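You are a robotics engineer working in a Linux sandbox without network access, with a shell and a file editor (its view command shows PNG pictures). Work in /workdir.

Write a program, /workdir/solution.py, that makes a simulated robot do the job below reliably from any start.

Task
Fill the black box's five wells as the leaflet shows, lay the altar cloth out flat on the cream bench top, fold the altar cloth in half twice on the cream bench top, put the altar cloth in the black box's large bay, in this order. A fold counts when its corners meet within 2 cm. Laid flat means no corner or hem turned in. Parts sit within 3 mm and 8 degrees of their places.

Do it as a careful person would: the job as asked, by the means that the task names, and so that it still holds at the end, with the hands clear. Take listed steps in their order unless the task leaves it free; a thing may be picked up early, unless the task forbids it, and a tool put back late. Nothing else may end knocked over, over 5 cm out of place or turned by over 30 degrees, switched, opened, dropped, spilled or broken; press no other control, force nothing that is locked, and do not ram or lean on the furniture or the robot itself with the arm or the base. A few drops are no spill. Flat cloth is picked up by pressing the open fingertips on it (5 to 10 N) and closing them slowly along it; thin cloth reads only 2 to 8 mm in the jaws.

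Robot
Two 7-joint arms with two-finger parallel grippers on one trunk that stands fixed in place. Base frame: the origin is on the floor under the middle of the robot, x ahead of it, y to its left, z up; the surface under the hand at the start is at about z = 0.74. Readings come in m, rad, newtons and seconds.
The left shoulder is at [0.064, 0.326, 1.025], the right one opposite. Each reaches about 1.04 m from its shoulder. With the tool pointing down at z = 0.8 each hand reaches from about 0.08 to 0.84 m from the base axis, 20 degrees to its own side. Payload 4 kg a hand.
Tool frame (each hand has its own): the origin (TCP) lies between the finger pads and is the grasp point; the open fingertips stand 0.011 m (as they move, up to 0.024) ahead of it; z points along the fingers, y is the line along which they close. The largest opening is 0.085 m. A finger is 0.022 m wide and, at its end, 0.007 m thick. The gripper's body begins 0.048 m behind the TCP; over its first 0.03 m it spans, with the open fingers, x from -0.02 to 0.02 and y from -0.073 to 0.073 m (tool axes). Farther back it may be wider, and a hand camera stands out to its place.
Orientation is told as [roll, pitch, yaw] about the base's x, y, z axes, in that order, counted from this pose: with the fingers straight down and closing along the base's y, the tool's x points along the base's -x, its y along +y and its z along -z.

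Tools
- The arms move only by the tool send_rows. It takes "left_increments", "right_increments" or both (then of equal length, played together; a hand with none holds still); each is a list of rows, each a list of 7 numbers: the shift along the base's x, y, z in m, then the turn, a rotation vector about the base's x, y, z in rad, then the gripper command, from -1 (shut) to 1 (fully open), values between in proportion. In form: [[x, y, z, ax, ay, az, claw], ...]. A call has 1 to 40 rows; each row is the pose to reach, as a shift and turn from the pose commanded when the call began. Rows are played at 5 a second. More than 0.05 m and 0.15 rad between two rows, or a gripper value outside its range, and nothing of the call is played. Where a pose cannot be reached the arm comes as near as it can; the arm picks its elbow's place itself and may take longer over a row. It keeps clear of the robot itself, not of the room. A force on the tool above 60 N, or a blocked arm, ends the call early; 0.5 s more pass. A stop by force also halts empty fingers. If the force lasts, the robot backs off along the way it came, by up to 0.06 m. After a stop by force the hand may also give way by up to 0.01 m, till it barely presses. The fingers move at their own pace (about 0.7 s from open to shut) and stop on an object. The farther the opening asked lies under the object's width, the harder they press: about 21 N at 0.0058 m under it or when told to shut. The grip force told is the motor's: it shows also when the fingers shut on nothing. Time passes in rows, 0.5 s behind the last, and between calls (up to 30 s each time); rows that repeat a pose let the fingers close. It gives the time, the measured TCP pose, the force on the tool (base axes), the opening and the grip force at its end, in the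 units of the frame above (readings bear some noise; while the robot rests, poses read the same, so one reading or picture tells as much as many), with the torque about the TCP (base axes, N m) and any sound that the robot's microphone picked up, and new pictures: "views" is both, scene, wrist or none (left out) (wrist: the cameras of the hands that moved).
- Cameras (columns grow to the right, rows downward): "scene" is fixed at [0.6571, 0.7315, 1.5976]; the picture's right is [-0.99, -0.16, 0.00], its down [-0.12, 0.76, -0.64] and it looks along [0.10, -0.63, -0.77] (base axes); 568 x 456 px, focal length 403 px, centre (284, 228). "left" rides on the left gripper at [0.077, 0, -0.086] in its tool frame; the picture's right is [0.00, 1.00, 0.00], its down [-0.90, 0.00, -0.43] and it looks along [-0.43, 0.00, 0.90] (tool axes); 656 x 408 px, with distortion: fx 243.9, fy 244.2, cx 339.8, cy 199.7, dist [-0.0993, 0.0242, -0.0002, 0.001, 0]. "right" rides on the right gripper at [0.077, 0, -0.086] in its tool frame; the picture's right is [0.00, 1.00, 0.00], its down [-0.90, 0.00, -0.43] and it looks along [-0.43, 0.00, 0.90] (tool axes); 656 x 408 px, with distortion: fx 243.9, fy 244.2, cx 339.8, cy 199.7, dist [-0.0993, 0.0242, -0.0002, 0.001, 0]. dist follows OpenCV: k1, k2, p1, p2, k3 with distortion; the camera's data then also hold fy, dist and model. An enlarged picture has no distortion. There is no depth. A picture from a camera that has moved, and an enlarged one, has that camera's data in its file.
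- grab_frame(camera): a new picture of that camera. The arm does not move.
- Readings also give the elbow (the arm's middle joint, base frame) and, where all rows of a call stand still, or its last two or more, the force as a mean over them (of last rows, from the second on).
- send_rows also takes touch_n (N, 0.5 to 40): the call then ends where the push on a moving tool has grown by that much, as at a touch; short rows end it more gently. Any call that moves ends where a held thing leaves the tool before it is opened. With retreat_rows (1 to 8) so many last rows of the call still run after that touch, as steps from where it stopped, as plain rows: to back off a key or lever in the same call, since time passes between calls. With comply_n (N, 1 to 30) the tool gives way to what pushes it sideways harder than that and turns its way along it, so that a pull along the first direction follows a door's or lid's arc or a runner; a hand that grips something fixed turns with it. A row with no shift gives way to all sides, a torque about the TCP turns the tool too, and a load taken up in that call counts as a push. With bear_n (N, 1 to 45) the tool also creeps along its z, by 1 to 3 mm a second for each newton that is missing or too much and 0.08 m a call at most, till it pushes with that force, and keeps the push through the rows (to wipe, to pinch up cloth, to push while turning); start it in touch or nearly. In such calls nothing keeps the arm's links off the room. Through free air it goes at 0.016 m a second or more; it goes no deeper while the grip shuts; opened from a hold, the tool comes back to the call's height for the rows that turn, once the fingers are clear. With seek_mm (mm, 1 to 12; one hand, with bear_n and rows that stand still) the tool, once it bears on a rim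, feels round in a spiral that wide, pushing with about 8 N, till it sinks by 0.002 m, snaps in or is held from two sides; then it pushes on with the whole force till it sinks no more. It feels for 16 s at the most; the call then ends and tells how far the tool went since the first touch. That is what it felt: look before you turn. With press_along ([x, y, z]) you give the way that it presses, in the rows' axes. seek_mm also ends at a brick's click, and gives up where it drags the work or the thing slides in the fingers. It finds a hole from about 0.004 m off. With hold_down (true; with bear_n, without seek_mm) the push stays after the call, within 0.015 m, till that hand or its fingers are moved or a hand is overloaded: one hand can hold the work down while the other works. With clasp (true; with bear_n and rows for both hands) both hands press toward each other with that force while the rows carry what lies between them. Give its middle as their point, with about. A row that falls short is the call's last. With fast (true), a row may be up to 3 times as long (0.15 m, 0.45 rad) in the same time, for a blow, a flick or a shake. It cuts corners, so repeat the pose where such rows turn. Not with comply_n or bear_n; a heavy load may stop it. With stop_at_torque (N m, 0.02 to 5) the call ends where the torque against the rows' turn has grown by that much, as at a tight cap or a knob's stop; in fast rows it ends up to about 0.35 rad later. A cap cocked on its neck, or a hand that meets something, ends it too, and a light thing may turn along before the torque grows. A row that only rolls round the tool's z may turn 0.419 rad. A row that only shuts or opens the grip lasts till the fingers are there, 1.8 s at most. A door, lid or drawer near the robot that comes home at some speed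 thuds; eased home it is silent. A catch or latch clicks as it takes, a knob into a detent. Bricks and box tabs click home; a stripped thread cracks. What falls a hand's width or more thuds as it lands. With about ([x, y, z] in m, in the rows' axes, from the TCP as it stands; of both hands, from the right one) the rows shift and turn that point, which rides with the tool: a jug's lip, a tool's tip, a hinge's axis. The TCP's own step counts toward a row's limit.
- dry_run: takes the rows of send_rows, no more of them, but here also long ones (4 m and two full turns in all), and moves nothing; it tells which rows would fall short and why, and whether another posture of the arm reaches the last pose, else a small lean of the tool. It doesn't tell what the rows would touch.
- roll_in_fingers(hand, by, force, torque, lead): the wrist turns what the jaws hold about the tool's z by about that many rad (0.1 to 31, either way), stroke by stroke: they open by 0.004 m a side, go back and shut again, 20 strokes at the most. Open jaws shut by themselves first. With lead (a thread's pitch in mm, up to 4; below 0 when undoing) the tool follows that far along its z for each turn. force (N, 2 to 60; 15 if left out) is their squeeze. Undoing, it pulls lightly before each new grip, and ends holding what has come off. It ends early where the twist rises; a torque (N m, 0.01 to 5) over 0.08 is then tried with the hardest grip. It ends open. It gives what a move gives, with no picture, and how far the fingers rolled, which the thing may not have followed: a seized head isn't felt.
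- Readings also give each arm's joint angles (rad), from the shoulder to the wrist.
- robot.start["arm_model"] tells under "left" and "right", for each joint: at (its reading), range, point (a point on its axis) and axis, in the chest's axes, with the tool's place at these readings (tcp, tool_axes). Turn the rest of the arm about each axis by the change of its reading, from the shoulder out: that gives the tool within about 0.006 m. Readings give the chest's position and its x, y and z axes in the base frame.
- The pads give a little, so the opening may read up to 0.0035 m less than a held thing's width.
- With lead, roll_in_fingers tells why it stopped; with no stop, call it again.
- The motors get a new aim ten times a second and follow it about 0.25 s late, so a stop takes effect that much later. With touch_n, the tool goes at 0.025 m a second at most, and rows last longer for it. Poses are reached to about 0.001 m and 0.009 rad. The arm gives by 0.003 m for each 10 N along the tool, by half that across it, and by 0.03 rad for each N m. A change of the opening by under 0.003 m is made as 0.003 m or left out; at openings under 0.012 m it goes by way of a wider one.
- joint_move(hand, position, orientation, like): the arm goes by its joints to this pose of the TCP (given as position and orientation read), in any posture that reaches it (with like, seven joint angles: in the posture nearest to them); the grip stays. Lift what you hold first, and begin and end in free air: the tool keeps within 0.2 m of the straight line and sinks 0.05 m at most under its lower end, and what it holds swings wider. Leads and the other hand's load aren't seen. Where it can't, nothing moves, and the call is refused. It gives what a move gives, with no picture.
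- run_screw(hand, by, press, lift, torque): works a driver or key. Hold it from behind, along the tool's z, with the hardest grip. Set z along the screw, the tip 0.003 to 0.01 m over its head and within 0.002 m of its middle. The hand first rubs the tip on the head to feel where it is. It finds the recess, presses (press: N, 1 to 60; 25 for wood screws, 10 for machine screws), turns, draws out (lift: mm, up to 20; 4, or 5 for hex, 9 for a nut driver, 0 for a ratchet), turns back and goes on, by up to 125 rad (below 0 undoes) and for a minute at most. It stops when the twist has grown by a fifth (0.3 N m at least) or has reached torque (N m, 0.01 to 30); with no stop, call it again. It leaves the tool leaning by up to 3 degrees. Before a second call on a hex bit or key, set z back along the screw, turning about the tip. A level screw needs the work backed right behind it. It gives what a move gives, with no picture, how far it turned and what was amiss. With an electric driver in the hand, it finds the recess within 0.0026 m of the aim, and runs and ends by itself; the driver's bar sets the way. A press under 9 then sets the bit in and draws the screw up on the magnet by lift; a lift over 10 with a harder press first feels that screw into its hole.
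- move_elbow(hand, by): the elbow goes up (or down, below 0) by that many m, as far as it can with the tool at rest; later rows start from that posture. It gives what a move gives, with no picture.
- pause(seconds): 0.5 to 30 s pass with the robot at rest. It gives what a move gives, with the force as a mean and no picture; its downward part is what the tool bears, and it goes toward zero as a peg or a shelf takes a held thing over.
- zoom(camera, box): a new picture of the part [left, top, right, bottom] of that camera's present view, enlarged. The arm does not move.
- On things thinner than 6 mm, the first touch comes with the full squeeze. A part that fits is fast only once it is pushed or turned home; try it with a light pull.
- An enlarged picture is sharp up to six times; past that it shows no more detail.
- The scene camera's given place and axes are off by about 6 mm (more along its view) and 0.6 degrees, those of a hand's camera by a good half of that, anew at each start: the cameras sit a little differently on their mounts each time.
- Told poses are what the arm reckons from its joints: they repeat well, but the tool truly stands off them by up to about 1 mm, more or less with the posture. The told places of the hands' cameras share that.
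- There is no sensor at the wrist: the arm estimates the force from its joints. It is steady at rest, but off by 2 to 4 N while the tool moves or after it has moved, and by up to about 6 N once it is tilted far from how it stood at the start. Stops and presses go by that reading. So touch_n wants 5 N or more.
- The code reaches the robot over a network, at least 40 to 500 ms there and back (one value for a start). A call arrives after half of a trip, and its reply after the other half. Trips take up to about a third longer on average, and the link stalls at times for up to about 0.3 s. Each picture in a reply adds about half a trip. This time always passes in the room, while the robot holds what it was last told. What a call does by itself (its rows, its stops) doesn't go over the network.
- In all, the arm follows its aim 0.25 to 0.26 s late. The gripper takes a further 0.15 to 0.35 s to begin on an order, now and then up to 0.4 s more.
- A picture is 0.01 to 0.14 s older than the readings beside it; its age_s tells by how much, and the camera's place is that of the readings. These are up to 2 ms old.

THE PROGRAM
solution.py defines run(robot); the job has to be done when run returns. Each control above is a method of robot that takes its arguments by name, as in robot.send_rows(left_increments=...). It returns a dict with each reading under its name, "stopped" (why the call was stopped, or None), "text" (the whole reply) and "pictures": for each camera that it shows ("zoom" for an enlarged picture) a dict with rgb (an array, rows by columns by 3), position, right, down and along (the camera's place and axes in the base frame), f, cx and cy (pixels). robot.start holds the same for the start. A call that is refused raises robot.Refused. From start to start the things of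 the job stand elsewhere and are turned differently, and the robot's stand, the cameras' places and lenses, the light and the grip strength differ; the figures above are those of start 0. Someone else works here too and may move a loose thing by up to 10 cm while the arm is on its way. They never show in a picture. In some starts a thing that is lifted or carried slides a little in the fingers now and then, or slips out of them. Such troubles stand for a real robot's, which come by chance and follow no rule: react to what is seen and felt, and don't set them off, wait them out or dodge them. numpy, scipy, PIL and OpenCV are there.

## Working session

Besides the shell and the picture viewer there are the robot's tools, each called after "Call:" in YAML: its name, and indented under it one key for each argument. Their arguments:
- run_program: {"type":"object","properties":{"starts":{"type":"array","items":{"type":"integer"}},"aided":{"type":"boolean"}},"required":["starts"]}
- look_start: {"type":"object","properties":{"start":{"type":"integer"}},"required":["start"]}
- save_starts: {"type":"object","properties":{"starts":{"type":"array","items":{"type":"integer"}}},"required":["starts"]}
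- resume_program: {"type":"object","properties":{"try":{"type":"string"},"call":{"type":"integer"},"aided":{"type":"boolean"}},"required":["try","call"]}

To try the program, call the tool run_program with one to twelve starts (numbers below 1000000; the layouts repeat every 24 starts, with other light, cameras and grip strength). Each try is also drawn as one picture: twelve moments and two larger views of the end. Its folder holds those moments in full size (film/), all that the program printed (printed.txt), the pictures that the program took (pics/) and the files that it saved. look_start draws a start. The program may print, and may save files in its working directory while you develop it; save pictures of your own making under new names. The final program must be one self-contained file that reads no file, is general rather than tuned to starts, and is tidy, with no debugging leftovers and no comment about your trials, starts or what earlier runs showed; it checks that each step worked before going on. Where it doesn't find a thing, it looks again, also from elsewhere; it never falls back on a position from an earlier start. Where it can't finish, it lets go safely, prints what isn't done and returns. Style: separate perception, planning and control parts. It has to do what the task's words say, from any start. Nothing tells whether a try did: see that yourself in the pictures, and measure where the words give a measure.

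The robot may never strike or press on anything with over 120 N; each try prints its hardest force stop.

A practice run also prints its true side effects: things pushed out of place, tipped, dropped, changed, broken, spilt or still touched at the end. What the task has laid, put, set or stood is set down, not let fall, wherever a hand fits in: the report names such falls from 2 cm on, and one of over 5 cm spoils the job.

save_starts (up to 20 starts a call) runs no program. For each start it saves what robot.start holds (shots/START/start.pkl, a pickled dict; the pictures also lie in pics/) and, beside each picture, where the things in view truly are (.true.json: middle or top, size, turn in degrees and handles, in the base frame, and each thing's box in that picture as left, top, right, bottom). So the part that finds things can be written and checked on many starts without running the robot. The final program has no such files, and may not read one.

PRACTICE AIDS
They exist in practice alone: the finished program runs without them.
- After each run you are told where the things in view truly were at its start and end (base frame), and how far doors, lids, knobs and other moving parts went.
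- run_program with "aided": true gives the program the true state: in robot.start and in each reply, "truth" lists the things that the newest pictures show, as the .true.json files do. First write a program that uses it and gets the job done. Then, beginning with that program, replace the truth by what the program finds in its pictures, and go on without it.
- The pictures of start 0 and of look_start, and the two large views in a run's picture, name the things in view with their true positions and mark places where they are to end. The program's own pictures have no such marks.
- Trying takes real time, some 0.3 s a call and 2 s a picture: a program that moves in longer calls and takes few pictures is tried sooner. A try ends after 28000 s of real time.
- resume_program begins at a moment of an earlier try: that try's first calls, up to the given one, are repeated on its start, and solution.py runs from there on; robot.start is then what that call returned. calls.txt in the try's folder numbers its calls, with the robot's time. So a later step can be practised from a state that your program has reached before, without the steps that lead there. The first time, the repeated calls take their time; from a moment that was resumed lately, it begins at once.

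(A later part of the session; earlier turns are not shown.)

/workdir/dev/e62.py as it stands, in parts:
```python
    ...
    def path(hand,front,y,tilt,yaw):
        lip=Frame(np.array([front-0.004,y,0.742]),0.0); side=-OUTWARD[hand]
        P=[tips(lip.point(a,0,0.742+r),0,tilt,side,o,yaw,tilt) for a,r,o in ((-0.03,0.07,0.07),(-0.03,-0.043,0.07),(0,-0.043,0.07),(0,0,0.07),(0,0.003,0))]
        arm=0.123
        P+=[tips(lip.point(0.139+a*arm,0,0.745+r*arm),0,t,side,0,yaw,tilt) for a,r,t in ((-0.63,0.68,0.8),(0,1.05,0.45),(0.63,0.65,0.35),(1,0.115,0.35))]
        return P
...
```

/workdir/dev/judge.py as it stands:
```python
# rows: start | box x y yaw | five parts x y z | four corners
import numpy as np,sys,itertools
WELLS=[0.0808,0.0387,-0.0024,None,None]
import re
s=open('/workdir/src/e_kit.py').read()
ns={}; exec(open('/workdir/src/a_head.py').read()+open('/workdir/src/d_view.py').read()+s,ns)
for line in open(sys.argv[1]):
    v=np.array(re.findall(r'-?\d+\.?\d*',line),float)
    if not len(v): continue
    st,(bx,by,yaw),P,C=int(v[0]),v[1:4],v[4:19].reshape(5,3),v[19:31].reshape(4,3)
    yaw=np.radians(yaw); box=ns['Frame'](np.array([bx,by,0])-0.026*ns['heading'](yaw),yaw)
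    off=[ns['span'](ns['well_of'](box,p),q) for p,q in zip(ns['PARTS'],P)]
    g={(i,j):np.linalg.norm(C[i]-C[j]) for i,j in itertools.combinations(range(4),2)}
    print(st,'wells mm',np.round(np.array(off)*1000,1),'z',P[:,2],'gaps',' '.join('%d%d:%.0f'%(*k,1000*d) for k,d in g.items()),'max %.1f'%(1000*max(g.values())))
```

```bash
cd /workdir; cat > tmp/r124.txt <<'E'
300 0.708 -0.308 -96 0.777 -0.421 0.781 0.735 -0.417 0.791 0.695 -0.412 0.783 0.654 -0.407 0.788 0.615 -0.403 0.784 [0.635, -0.357, 0.747], [0.633, -0.359, 0.748], [0.63, -0.347, 0.752], [0.635, -0.36, 0.745]
301 0.752 -0.387 -93 0.828 -0.495 0.781 0.786 -0.493 0.791 0.745 -0.491 0.783 0.704 -0.489 0.788 0.665 -0.487 0.784 [0.681, -0.437, 0.746], [0.683, -0.44, 0.747], [0.68, -0.433, 0.752], [0.683, -0.441, 0.745]
302 0.768 -0.224 -98 0.833 -0.339 0.781 0.792 -0.333 0.791 0.751 -0.328 0.783 0.711 -0.322 0.788 0.671 -0.316 0.784 [0.686, -0.266, 0.747], [0.689, -0.267, 0.748], [0.688, -0.259, 0.753], [0.683, -0.267, 0.745]
303 0.725 -0.377 -105 0.776 -0.499 0.781 0.736 -0.488 0.791 0.696 -0.477 0.783 0.656 -0.466 0.788 0.619 -0.456 0.784 [0.646, -0.409, 0.747], [0.647, -0.414, 0.747], [0.649, -0.408, 0.75], [0.647, -0.409, 0.745]
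304 0.389 -0.707 -117 0.415 -0.837 0.781 0.377 -0.818 0.791 0.34 -0.8 0.783 0.303 -0.782 0.788 0.269 -0.764 0.784 [0.299, -0.721, 0.747], [0.298, -0.725, 0.747], [0.304, -0.718, 0.753], [0.297, -0.722, 0.745]
305 0.755 -0.322 -90 0.836 -0.427 0.781 0.793 -0.427 0.791 0.752 -0.427 0.783 0.712 -0.427 0.788 0.672 -0.426 0.784 [0.687, -0.371, 0.747], [0.687, -0.376, 0.747], [0.687, -0.372, 0.754], [0.687, -0.373, 0.745]
306 0.698 -0.356 -89 0.78 -0.46 0.781 0.738 -0.461 0.791 0.697 -0.461 0.783 0.656 -0.461 0.788 0.617 -0.461 0.784 [0.63, -0.407, 0.746], [0.627, -0.41, 0.746], [0.626, -0.4, 0.752], [0.632, -0.411, 0.745]
307 0.701 -0.387 -84 0.793 -0.484 0.781 0.751 -0.488 0.791 0.71 -0.492 0.783 0.669 -0.496 0.788 0.63 -0.501 0.784 [0.639, -0.448, 0.747], [0.639, -0.452, 0.747], [0.636, -0.444, 0.753], [0.64, -0.451, 0.745]
308 0.766 -0.293 -91 0.845 -0.399 0.781 0.803 -0.398 0.791 0.761 -0.397 0.783 0.721 -0.397 0.788 0.682 -0.396 0.784 [0.696, -0.335, 0.747], [0.696, -0.343, 0.748], [0.696, -0.336, 0.753], [0.696, -0.338, 0.745]
309 0.766 -0.282 -92 0.842 -0.391 0.781 0.801 -0.389 0.791 0.759 -0.387 0.783 0.718 -0.386 0.788 0.68 -0.384 0.784 [0.688, -0.327, 0.747], [0.691, -0.333, 0.746], [0.692, -0.328, 0.753], [0.685, -0.328, 0.745]
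310 0.75 -0.248 -92 0.828 -0.356 0.781 0.786 -0.354 0.791 0.745 -0.353 0.783 0.704 -0.351 0.788 0.665 -0.35 0.784 [0.682, -0.29, 0.747], [0.683, -0.295, 0.748], [0.68, -0.288, 0.753], [0.681, -0.292, 0.745]
311 0.751 -0.296 -95 0.823 -0.407 0.781 0.781 -0.403 0.791 0.741 -0.4 0.783 0.699 -0.396 0.788 0.661 -0.394 0.784 [0.674, -0.332, 0.747], [0.679, -0.341, 0.746], [0.681, -0.336, 0.752], [0.675, -0.331, 0.745]
E
python3 dev/judge.py tmp/r124.txt; python3 dev/stages.py 124 0 6 a; python3 dev/stages.py 124 6 12 b
```

```text
300 wells mm [0.4 0.7 0.4 0.9 0.8] z [0.781 0.791 0.783 0.788 0.784] gaps 01:3 02:12 03:4 12:13 13:4 23:16 max 15.6
301 wells mm [1.4 1.2 1.2 0.9 1. ] z [0.781 0.791 0.783 0.788 0.784] gaps 01:4 02:7 03:5 12:9 13:2 23:11 max 11.0
302 wells mm [0.5 0.5 0.4 0.5 0.9] z [0.781 0.791 0.783 0.788 0.784] gaps 01:3 02:9 03:4 12:9 13:7 23:12 max 12.4
303 wells mm [0.4 0.9 0.9 1.2 1.3] z [0.781 0.791 0.783 0.788 0.784] gaps 01:5 02:4 03:2 12:7 13:5 23:5 max 7.0
304 wells mm [1.7 1.2 1.  1.1 1.4] z [0.781 0.791 0.783 0.788 0.784] gaps 01:4 02:8 03:3 12:11 13:4 23:11 max 11.4
305 wells mm [0.2 0.7 0.6 0.3 1.2] z [0.781 0.791 0.783 0.788 0.784] gaps 01:5 02:7 03:3 12:8 13:4 23:9 max 9.1
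306 wells mm [0.8 0.9 0.4 0.9 1.5] z [0.781 0.791 0.783 0.788 0.784] gaps 01:4 02:10 03:5 12:12 13:5 23:14 max 14.4
307 wells mm [1.2 0.8 0.5 0.1 1. ] z [0.781 0.791 0.783 0.788 0.784] gaps 01:4 02:8 03:4 12:10 13:2 23:11 max 11.4
308 wells mm [0.4 0.7 1.2 0.3 0.6] z [0.781 0.791 0.783 0.788 0.784] gaps 01:8 02:6 03:4 12:9 13:6 23:8 max 8.6
309 wells mm [1.7 0.7 0.9 1.2 0.1] z [0.781 0.791 0.783 0.788 0.784] gaps 01:7 02:7 03:4 12:9 13:8 23:11 max 10.6
310 wells mm [0.9 1.  1.1 1.  1. ] z [0.781 0.791 0.783 0.788 0.784] gaps 01:5 02:7 03:3 12:9 13:5 23:9 max 9.1
311 wells mm [0.9 1.1 1.6 0.9 1.4] z [0.781 0.791 0.783 0.788 0.784] gaps 01:10 02:9 03:2 12:8 13:11 23:10 max 10.8
start300 [0.32, 0.67, 0.96, 0.97, 0.95, 0.51, 0.48, 0.26, 0.27, 0.26]
start301 [0.33, 0.67, 1.01, 1.02, 0.99, 0.53, 0.51, 0.27, 0.28, 0.28]
start302 [0.34, 0.64, 0.97, 0.99, 0.96, 0.51, 0.48, 0.26, 0.26, 0.27]
start303 [0.32, 0.66, 0.93, 0.87, 0.95, 0.99, 0.97, 0.95, 0.51, 0.49, 0.26, 0.27, 0.28]
start304 [0.31, 0.64, 0.84, 0.93, 0.96, 0.93, 0.5, 0.47, 0.25, 0.26, 0.27]
start305 [0.32, 0.66, 0.94, 0.96, 0.92, 0.49, 0.46, 0.25, 0.25, 0.26]
start306 [0.31, 0.64, 0.95, 0.97, 0.94, 0.5, 0.48, 0.26, 0.26, 0.27]
start307 [0.32, 0.68, 0.98, 0.98, 0.95, 0.51, 0.49, 0.26, 0.27, 0.27]
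start308 [0.35, 0.67, 0.93, 0.98, 1.01, 0.98, 0.53, 0.51, 0.28, 0.28, 0.29]
start309 [0.33, 0.65, 0.96, 0.97, 0.93, 0.5, 0.48, 0.26, 0.26, 0.28]
start310 [0.37, 0.34, 0.67, 0.88, 0.86, 0.99, 0.98, 0.97, 0.52, 0.5, 0.27, 0.28, 0.29]
start311 [0.32, 0.63, 0.94, 0.91, 0.49, 0.47, 0.25, 0.25, 0.27]
```

View /workdir/tmp/a.png

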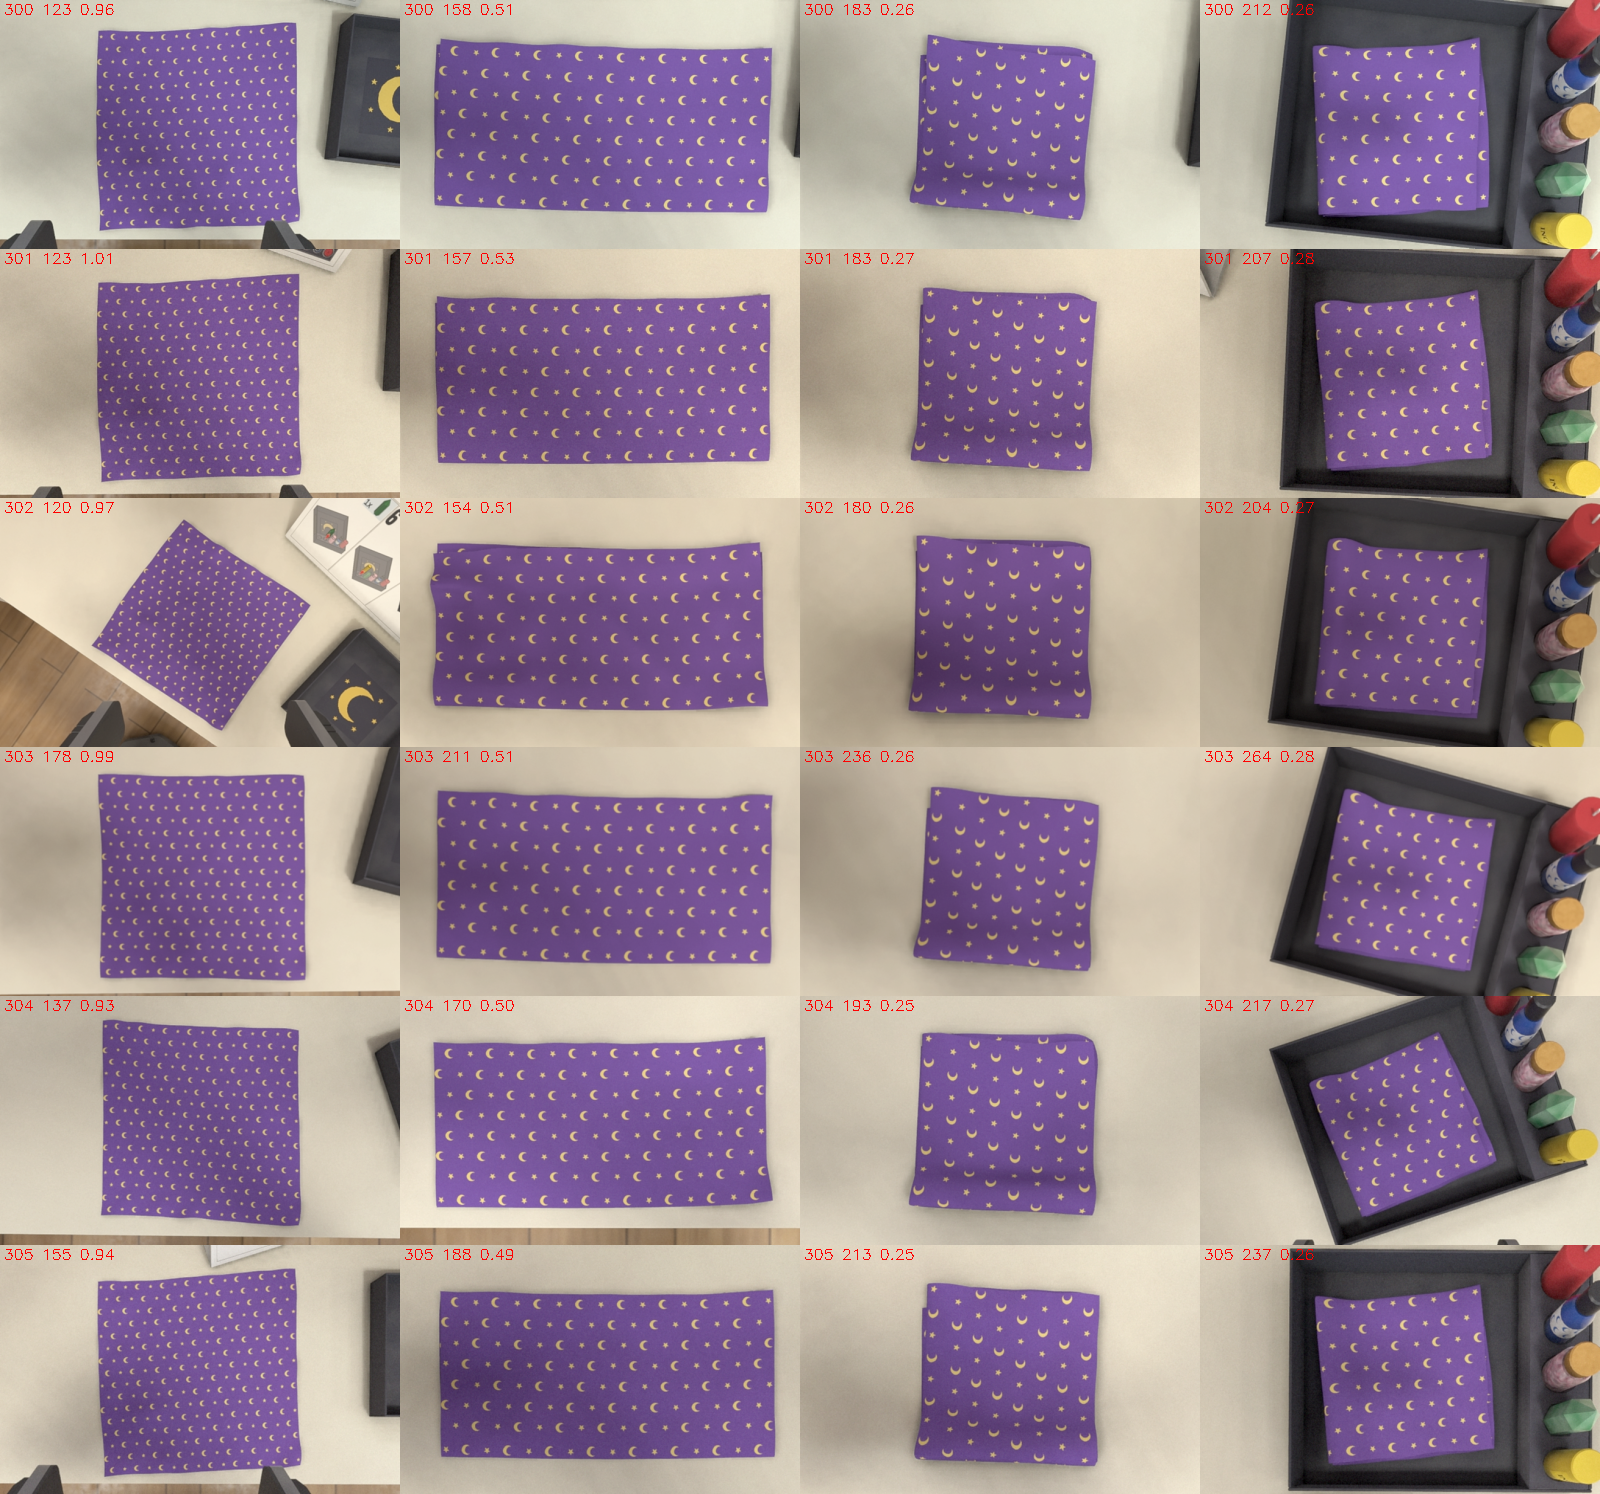

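View /workdir/tmp/b.png

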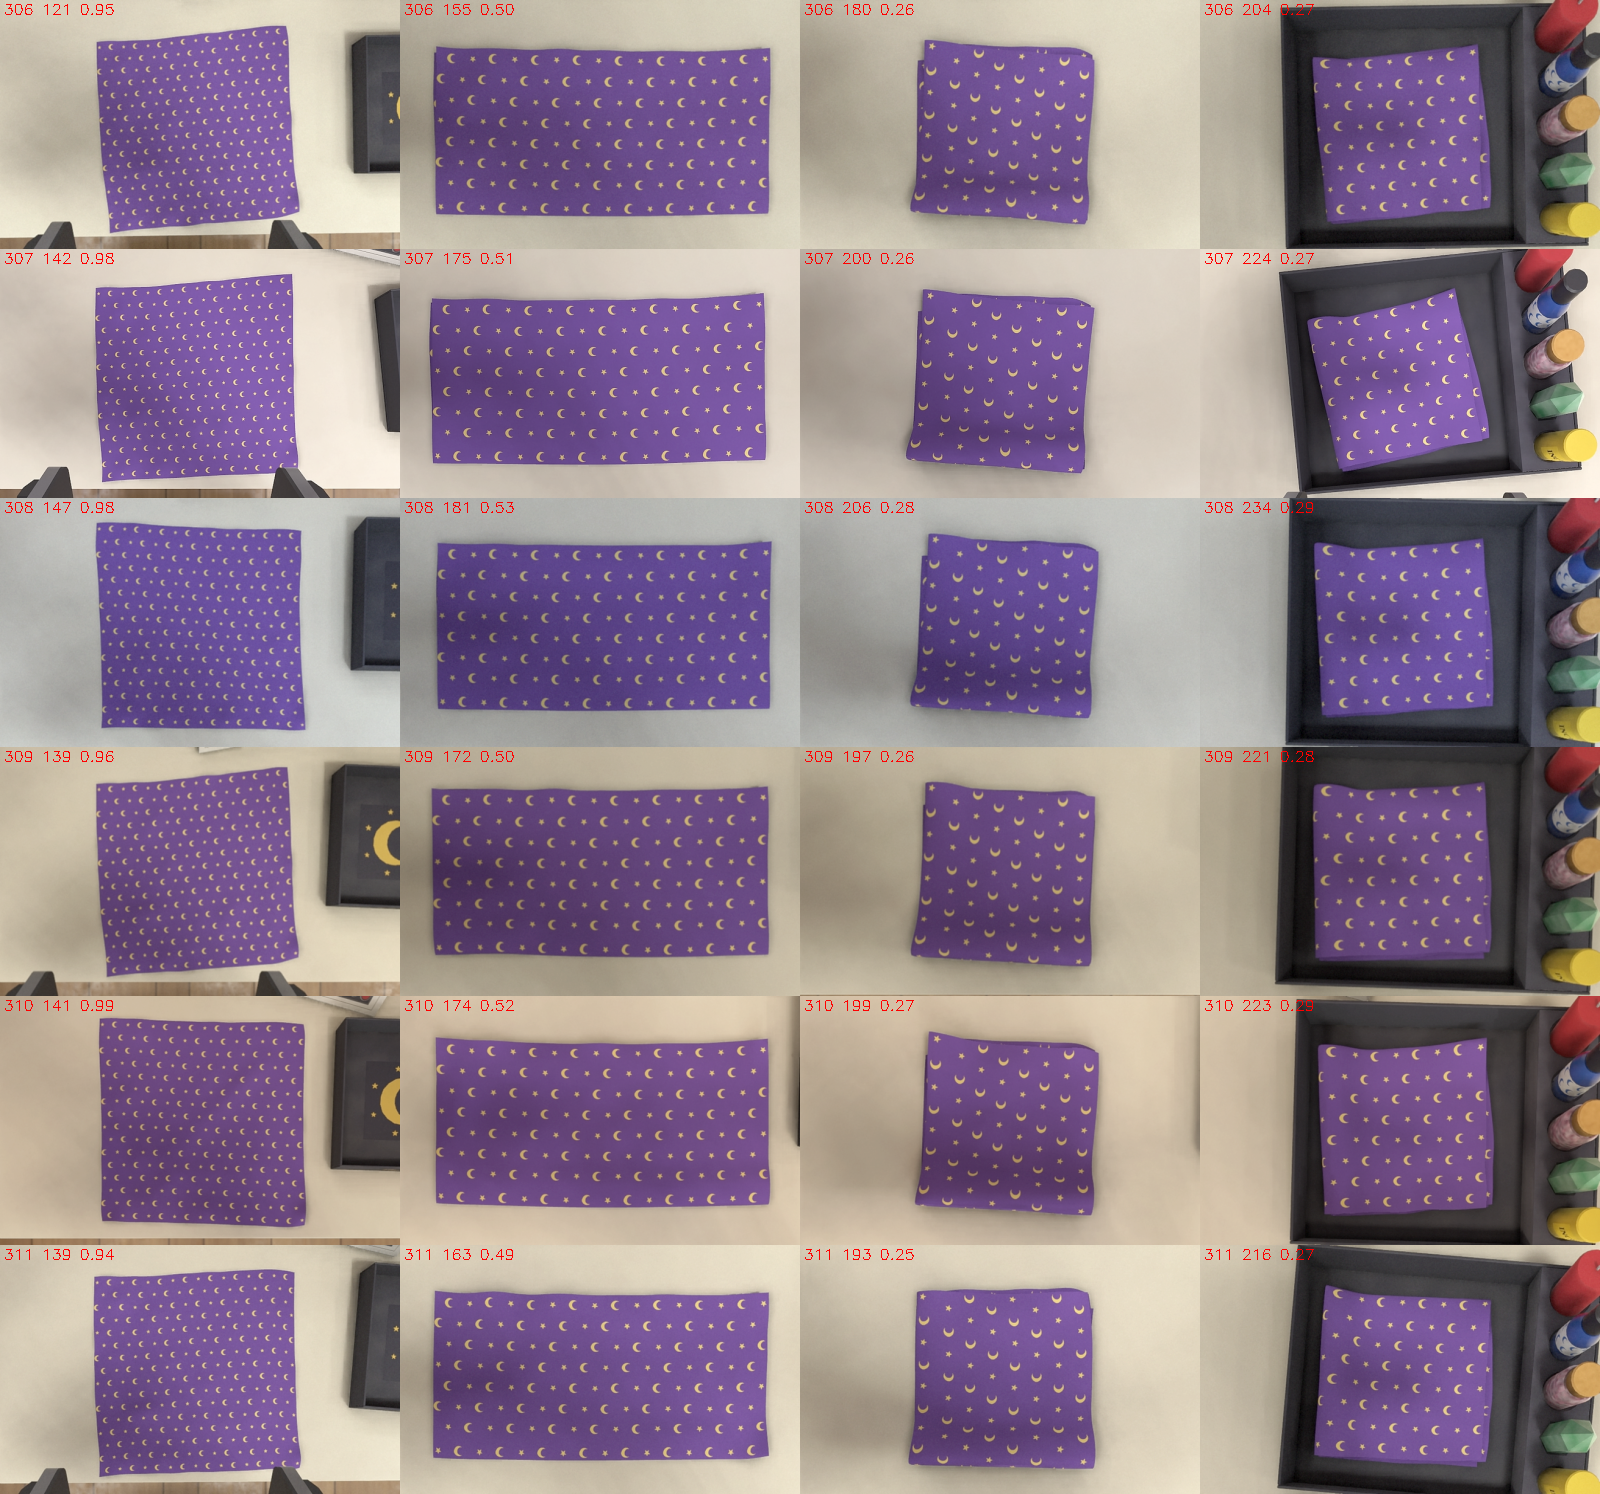

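```bash
cd /workdir; cat src/z_dev.py; cat dev/cap.py; ls -t dev/*.py | head -12; for d in runs/115_start*; do echo == $d $(tail -1 $d/printed.txt | cut -c1-60); sed -n '/AGAIN/,$p' $d/log.txt | grep -E "AGAIN|flat\?|spread|wipe |hang " | awk '{t=$1$2; if ($0~/flat\?/) {match($0,/(True|False) [0-9.]+/); printf "%s ", substr($0,RSTART+RLENGTH-4,4)} else if ($0~/AGAIN/) printf "[%s A%s] ", $1, $NF; else if ($0~/spread/) printf "S "; else if ($0~/wipe /) printf "w "; else printf "h "}'; echo; done
```

```text
import time as _time, pickle as _pickle
_T0=_time.time(); _ARMS=[None]; CAP=[1e9]; LOUD=[False]
def log(*a):
    t=_ARMS[0].reading['time_s'] if _ARMS[0] else 0
    if t>CAP[0]: CAP[0]=1e9; raise SystemExit
    line=' '.join(map(str,['[%5.1f]'%t,*[np.round(x,4).tolist() if isinstance(x,(np.ndarray,float)) else x for x in a]])).replace('np.float64','').replace('array','')
    open('log.txt','a').write(line+'\n')
    if LOUD[0]: print(line,flush=True)
def tr(A,name='altar cloth'):
    return {t['name']:t for t in A.reading.get('truth',[])}.get(name)
def show(A,tag=''):
    t=tr(A)
    if not t: log(tag,'no cloth truth'); return
    c=np.array(t['own_corners']); g=[(i,j,np.linalg.norm(c[i]-c[j])) for i in range(4) for j in range(i+1,4)]
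    log(tag,'open',t['lies_open'],'top',t['top_z'],' '.join('(%.0f %.0f %.0f)'%tuple(1000*(p-[0,0,0.74])) for p in c),' '.join('%.0f'%(1000*d) for i,j,d in g)); return c
def tell(A,part,pose=None,facing=0):
    t=tr(A,part.name)
    if not t: return ''
    if pose is None: return 'TRUE %s tilt %s yaw %s z %s'%(t['centre'],t.get('tilt'),t['yaw'],t['foot_top_z'])
    return 'TRUE d %s dz %.4f tilt %s'%(Frame(pose.foot,facing).local(np.array(t['centre'])).round(4).tolist(),t['foot_top_z'][0]-pose.foot[2],t.get('tilt'))
def boot(robot):
    r=robot.pause(seconds=0.5); g=lambda h:1.0 if r[h+'_opening']>0.08 else -1.0 if r[h+'_opening']<0.01 else r[h+'_opening']/0.0425-1
    robot.start=robot.send_rows(left_increments=[[0,0,0,0,0,0,g('left')]],right_increments=[[0,0,0,0,0,0,g('right')]],views='wrist')
    A=Arms(robot); _ARMS[0]=A; E=Eyes(robot,A); t=tr(A,'cream bench top'); yaw=wrap(np.radians(t['yaw']),PI)
    top=np.array(t.get('top',t.get('centre'))); return A,E,Frame(heading(yaw)*(top@heading(yaw)-0.36),yaw)
DEBUG=False; STOP=0
def boot2(robot,lead=None):
    A,E,bench=boot(robot); W=Wells(A,E,bench); W.seated=set(PARTS); W.prepare()
    return A,E,W,Cloth(A,E,W)
MOUNTS={(0.777,-0.287):[0.0004, -0.0026, -0.0021, -0.0004, -0.0055, -0.0064],(0.701,-0.386):[-0.002, -0.005, -0.0021, -0.0074, 0.0006, 0.0051],(0.75,-0.252):[0.0022, 0.0006, 0.0022, 0.0016, -0.0012, -0.0021],(0.387,-0.71):[0.0012, 0.0003, 0.0062, 0.0046, -0.0007, 0.0026],(0.712,-0.288):[0.0014, -0.001, 0.0042, -0.0014, 0.0027, 0.0001],(0.767,-0.223):[0.0012, -0.007, -0.0011, 0.0017, -0.0012, -0.0046],(0.77,-0.38):[0.0026, -0.0038, -0.0004, 0.002, -0.0033, -0.0024],(0.735,-0.328):[0.0013, -0.0021, 0.0021, -0.0013, 0.0015, -0.0004],(0.76,-0.366):[-0.0001, -0.0035, -0.0022, -0.0052, 0.0018, 0.0039],(0.75,-0.336):[-0.001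, 0.0022, 0.001, 0.0015, 0.0031, 0.002]}
def boot3(robot):
    A,E,bench=boot(robot); W=Wells(A,E,bench); W.seated=set(PARTS)
    T={t['name']:t for t in robot.grab_frame(camera='scene')['truth']}; bx=T['altar kit box']; by=np.radians(bx['yaw'])
    W.box=Frame(at_height(np.array(bx['centre'])-0.026*heading(by),0.745),by)
    E.mount['right']=np.array(MOUNTS[min(MOUNTS,key=lambda k:span(k,bx['centre']))])
    C=Cloth(A,E,W); C.place=np.array(T['altar cloth']['centre']); return A,E,W,C
FORCE=[]
CAP[0]=620; DEBUG=False; STOP=9
dev/cap.py
dev/f7.py
dev/f6.py
dev/f5.py
dev/e69.py
dev/f4.py
dev/m44.py
dev/stages.py
dev/judge.py
dev/unused.py
dev/m43.py
dev/e68.py
== runs/115_start24
[[345.9] A2] 0.40 S h 0.53 S 0.51 S 0.51 S h 0.70 w 0.85 w 0.92 w 0.89 w 0.95 w 0.92 w 0.92 w 0.93 S h 0.90 w 0.93 w 0.95 w 0.93 w 0.95 w 0.94 S 
== runs/115_start26
[[295.9] A1] 0.55 S 0.53 S h 0.50 S h 0.75 w 0.92 w 0.86 w 0.93 w 0.89 S 0.86 w 0.90 w 0.82 w 0.95 w w 
== runs/115_start28
[[312.2] A2] 0.30 h 0.28 h 0.28 h 0.32 h 0.37 h 0.36 S h 0.50 S h 0.71 w 0.63 S h 0.45 h 
== runs/115_start29
[[260.1] A1] 0.42 S h 0.45 S h 0.40 h 0.22 h 0.21 h 0.22 h 0.22 h 0.23 h 0.23 h 0.24 h 0.27 h 0.25 
== runs/115_start36
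[[283.6] A1] 0.49 w 0.49 w 0.49 0.18 h 0.22 h 0.33 h 0.29 0.28 h 0.33 S h 0.39 S h 0.77 w 0.78 w 0.89 w 0.96 w 0.96 w 0.97 w 
== runs/115_start37
[[266.2] A1] 0.23 h 0.23 h 0.47 S h 0.46 S h 0.42 S h 0.34 h 0.23 0.23 h 0.23 h 0.50 S 0.49 S h 0.48 S 
== runs/115_start38
[[242.2] A1] 0.34 S h 0.56 S 0.56 S 0.55 S h 0.83 w 0.96 w h [[468.1] A1] 0.40 S h 0.48 S 0.46 S 0.28 h 0.33 h 0.44 
== runs/115_start44
[[316.4] A2] 0.34 h 0.28 h 0.34 S h 0.46 S h 0.83 w 0.94 w 0.95 w 0.96 w 0.94 S h 0.92 w 0.94 w 0.95 w 0.95 w 0.96 S h 0.92 w 
== runs/115_start45
[[300.8] A1] 0.55 S h 0.51 S h 0.45 S h 0.44 S h 0.43 S h 0.41 S 0.43 S h 0.40 S h 0.42 S 0.43 S h 0.42 S 
== runs/115_start64
[[318.0] A1] 0.29 h 0.24 h 0.34 h 0.31 h 0.40 h 0.29 0.28 h 0.42 h 0.36 h 0.27 h 
== runs/115_start66
[[257.5] A1] 0.49 w 0.49 w 0.50 0.19 h 0.21 h 0.19 h 0.29 h 0.32 h 0.35 h 0.32 h 0.28 h 0.29 h 
== runs/115_start71
[[325.1] A2] 0.45 S 0.45 S h 0.48 S h 0.80 w 0.95 w 0.89 w 0.95 w 0.90 S h 0.92 w 0.98 w w w 
```

```bash
cd /workdir; cat > tmp/t268.py <<'E'
import glob,cv2,numpy as np,os,re
ims=[]
for d in sorted(glob.glob('/workdir/runs/12[34]_start*')):
    fs=[f for f in sorted(glob.glob(d+'/pics/*.png')) if 'scene' not in f]
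    z=[i for i,f in enumerate(fs) if 'zoom' in f]
    if len(z)<12: continue
    if '254' in d: k=[i for i,f in enumerate(fs) if '181_zoom' in f][0]
    else:
        # the quarter's first survey: third zoom from the end, as a rule
        k=z[-3]
    f=fs[k-2]
    im=cv2.resize(cv2.imread(f),(394,245),interpolation=cv2.INTER_AREA); cv2.putText(im,d[-3:]+' '+os.path.basename(f),(3,14),0,0.5,(0,0,255),1); ims.append(im)
while len(ims)%5: ims.append(ims[0]*0)
cv2.imwrite('/workdir/tmp/a.png',np.vstack([np.hstack(ims[i:i+5]) for i in range(0,len(ims),5)]))
E
python3 tmp/t268.py; ls runs/123_start254/film; sed -n 135,150p runs/123_start254/calls.txt
```

```text
00_0s.png
01_26s.png
02_50s.png
03_85s.png
04_110s.png
05_141s.png
06_182s.png
07_231s.png
08_290s.png
09_411s.png
10_512s.png
11_623s.png
135 253.7 s send_rows
136 253.8 s grab_frame
137 258.6 s send_rows
138 261.2 s send_rows
139 263.5 s send_rows
140 267.1 s send_rows
141 267.3 s grab_frame
142 267.6 s dry_run
143 270.2 s send_rows
144 275.3 s send_rows
145 279.3 s joint_move
146 282.6 s send_rows
147 282.7 s grab_frame
148 283.0 s zoom
149 287.4 s send_rows
150 288.9 s send_rows
```

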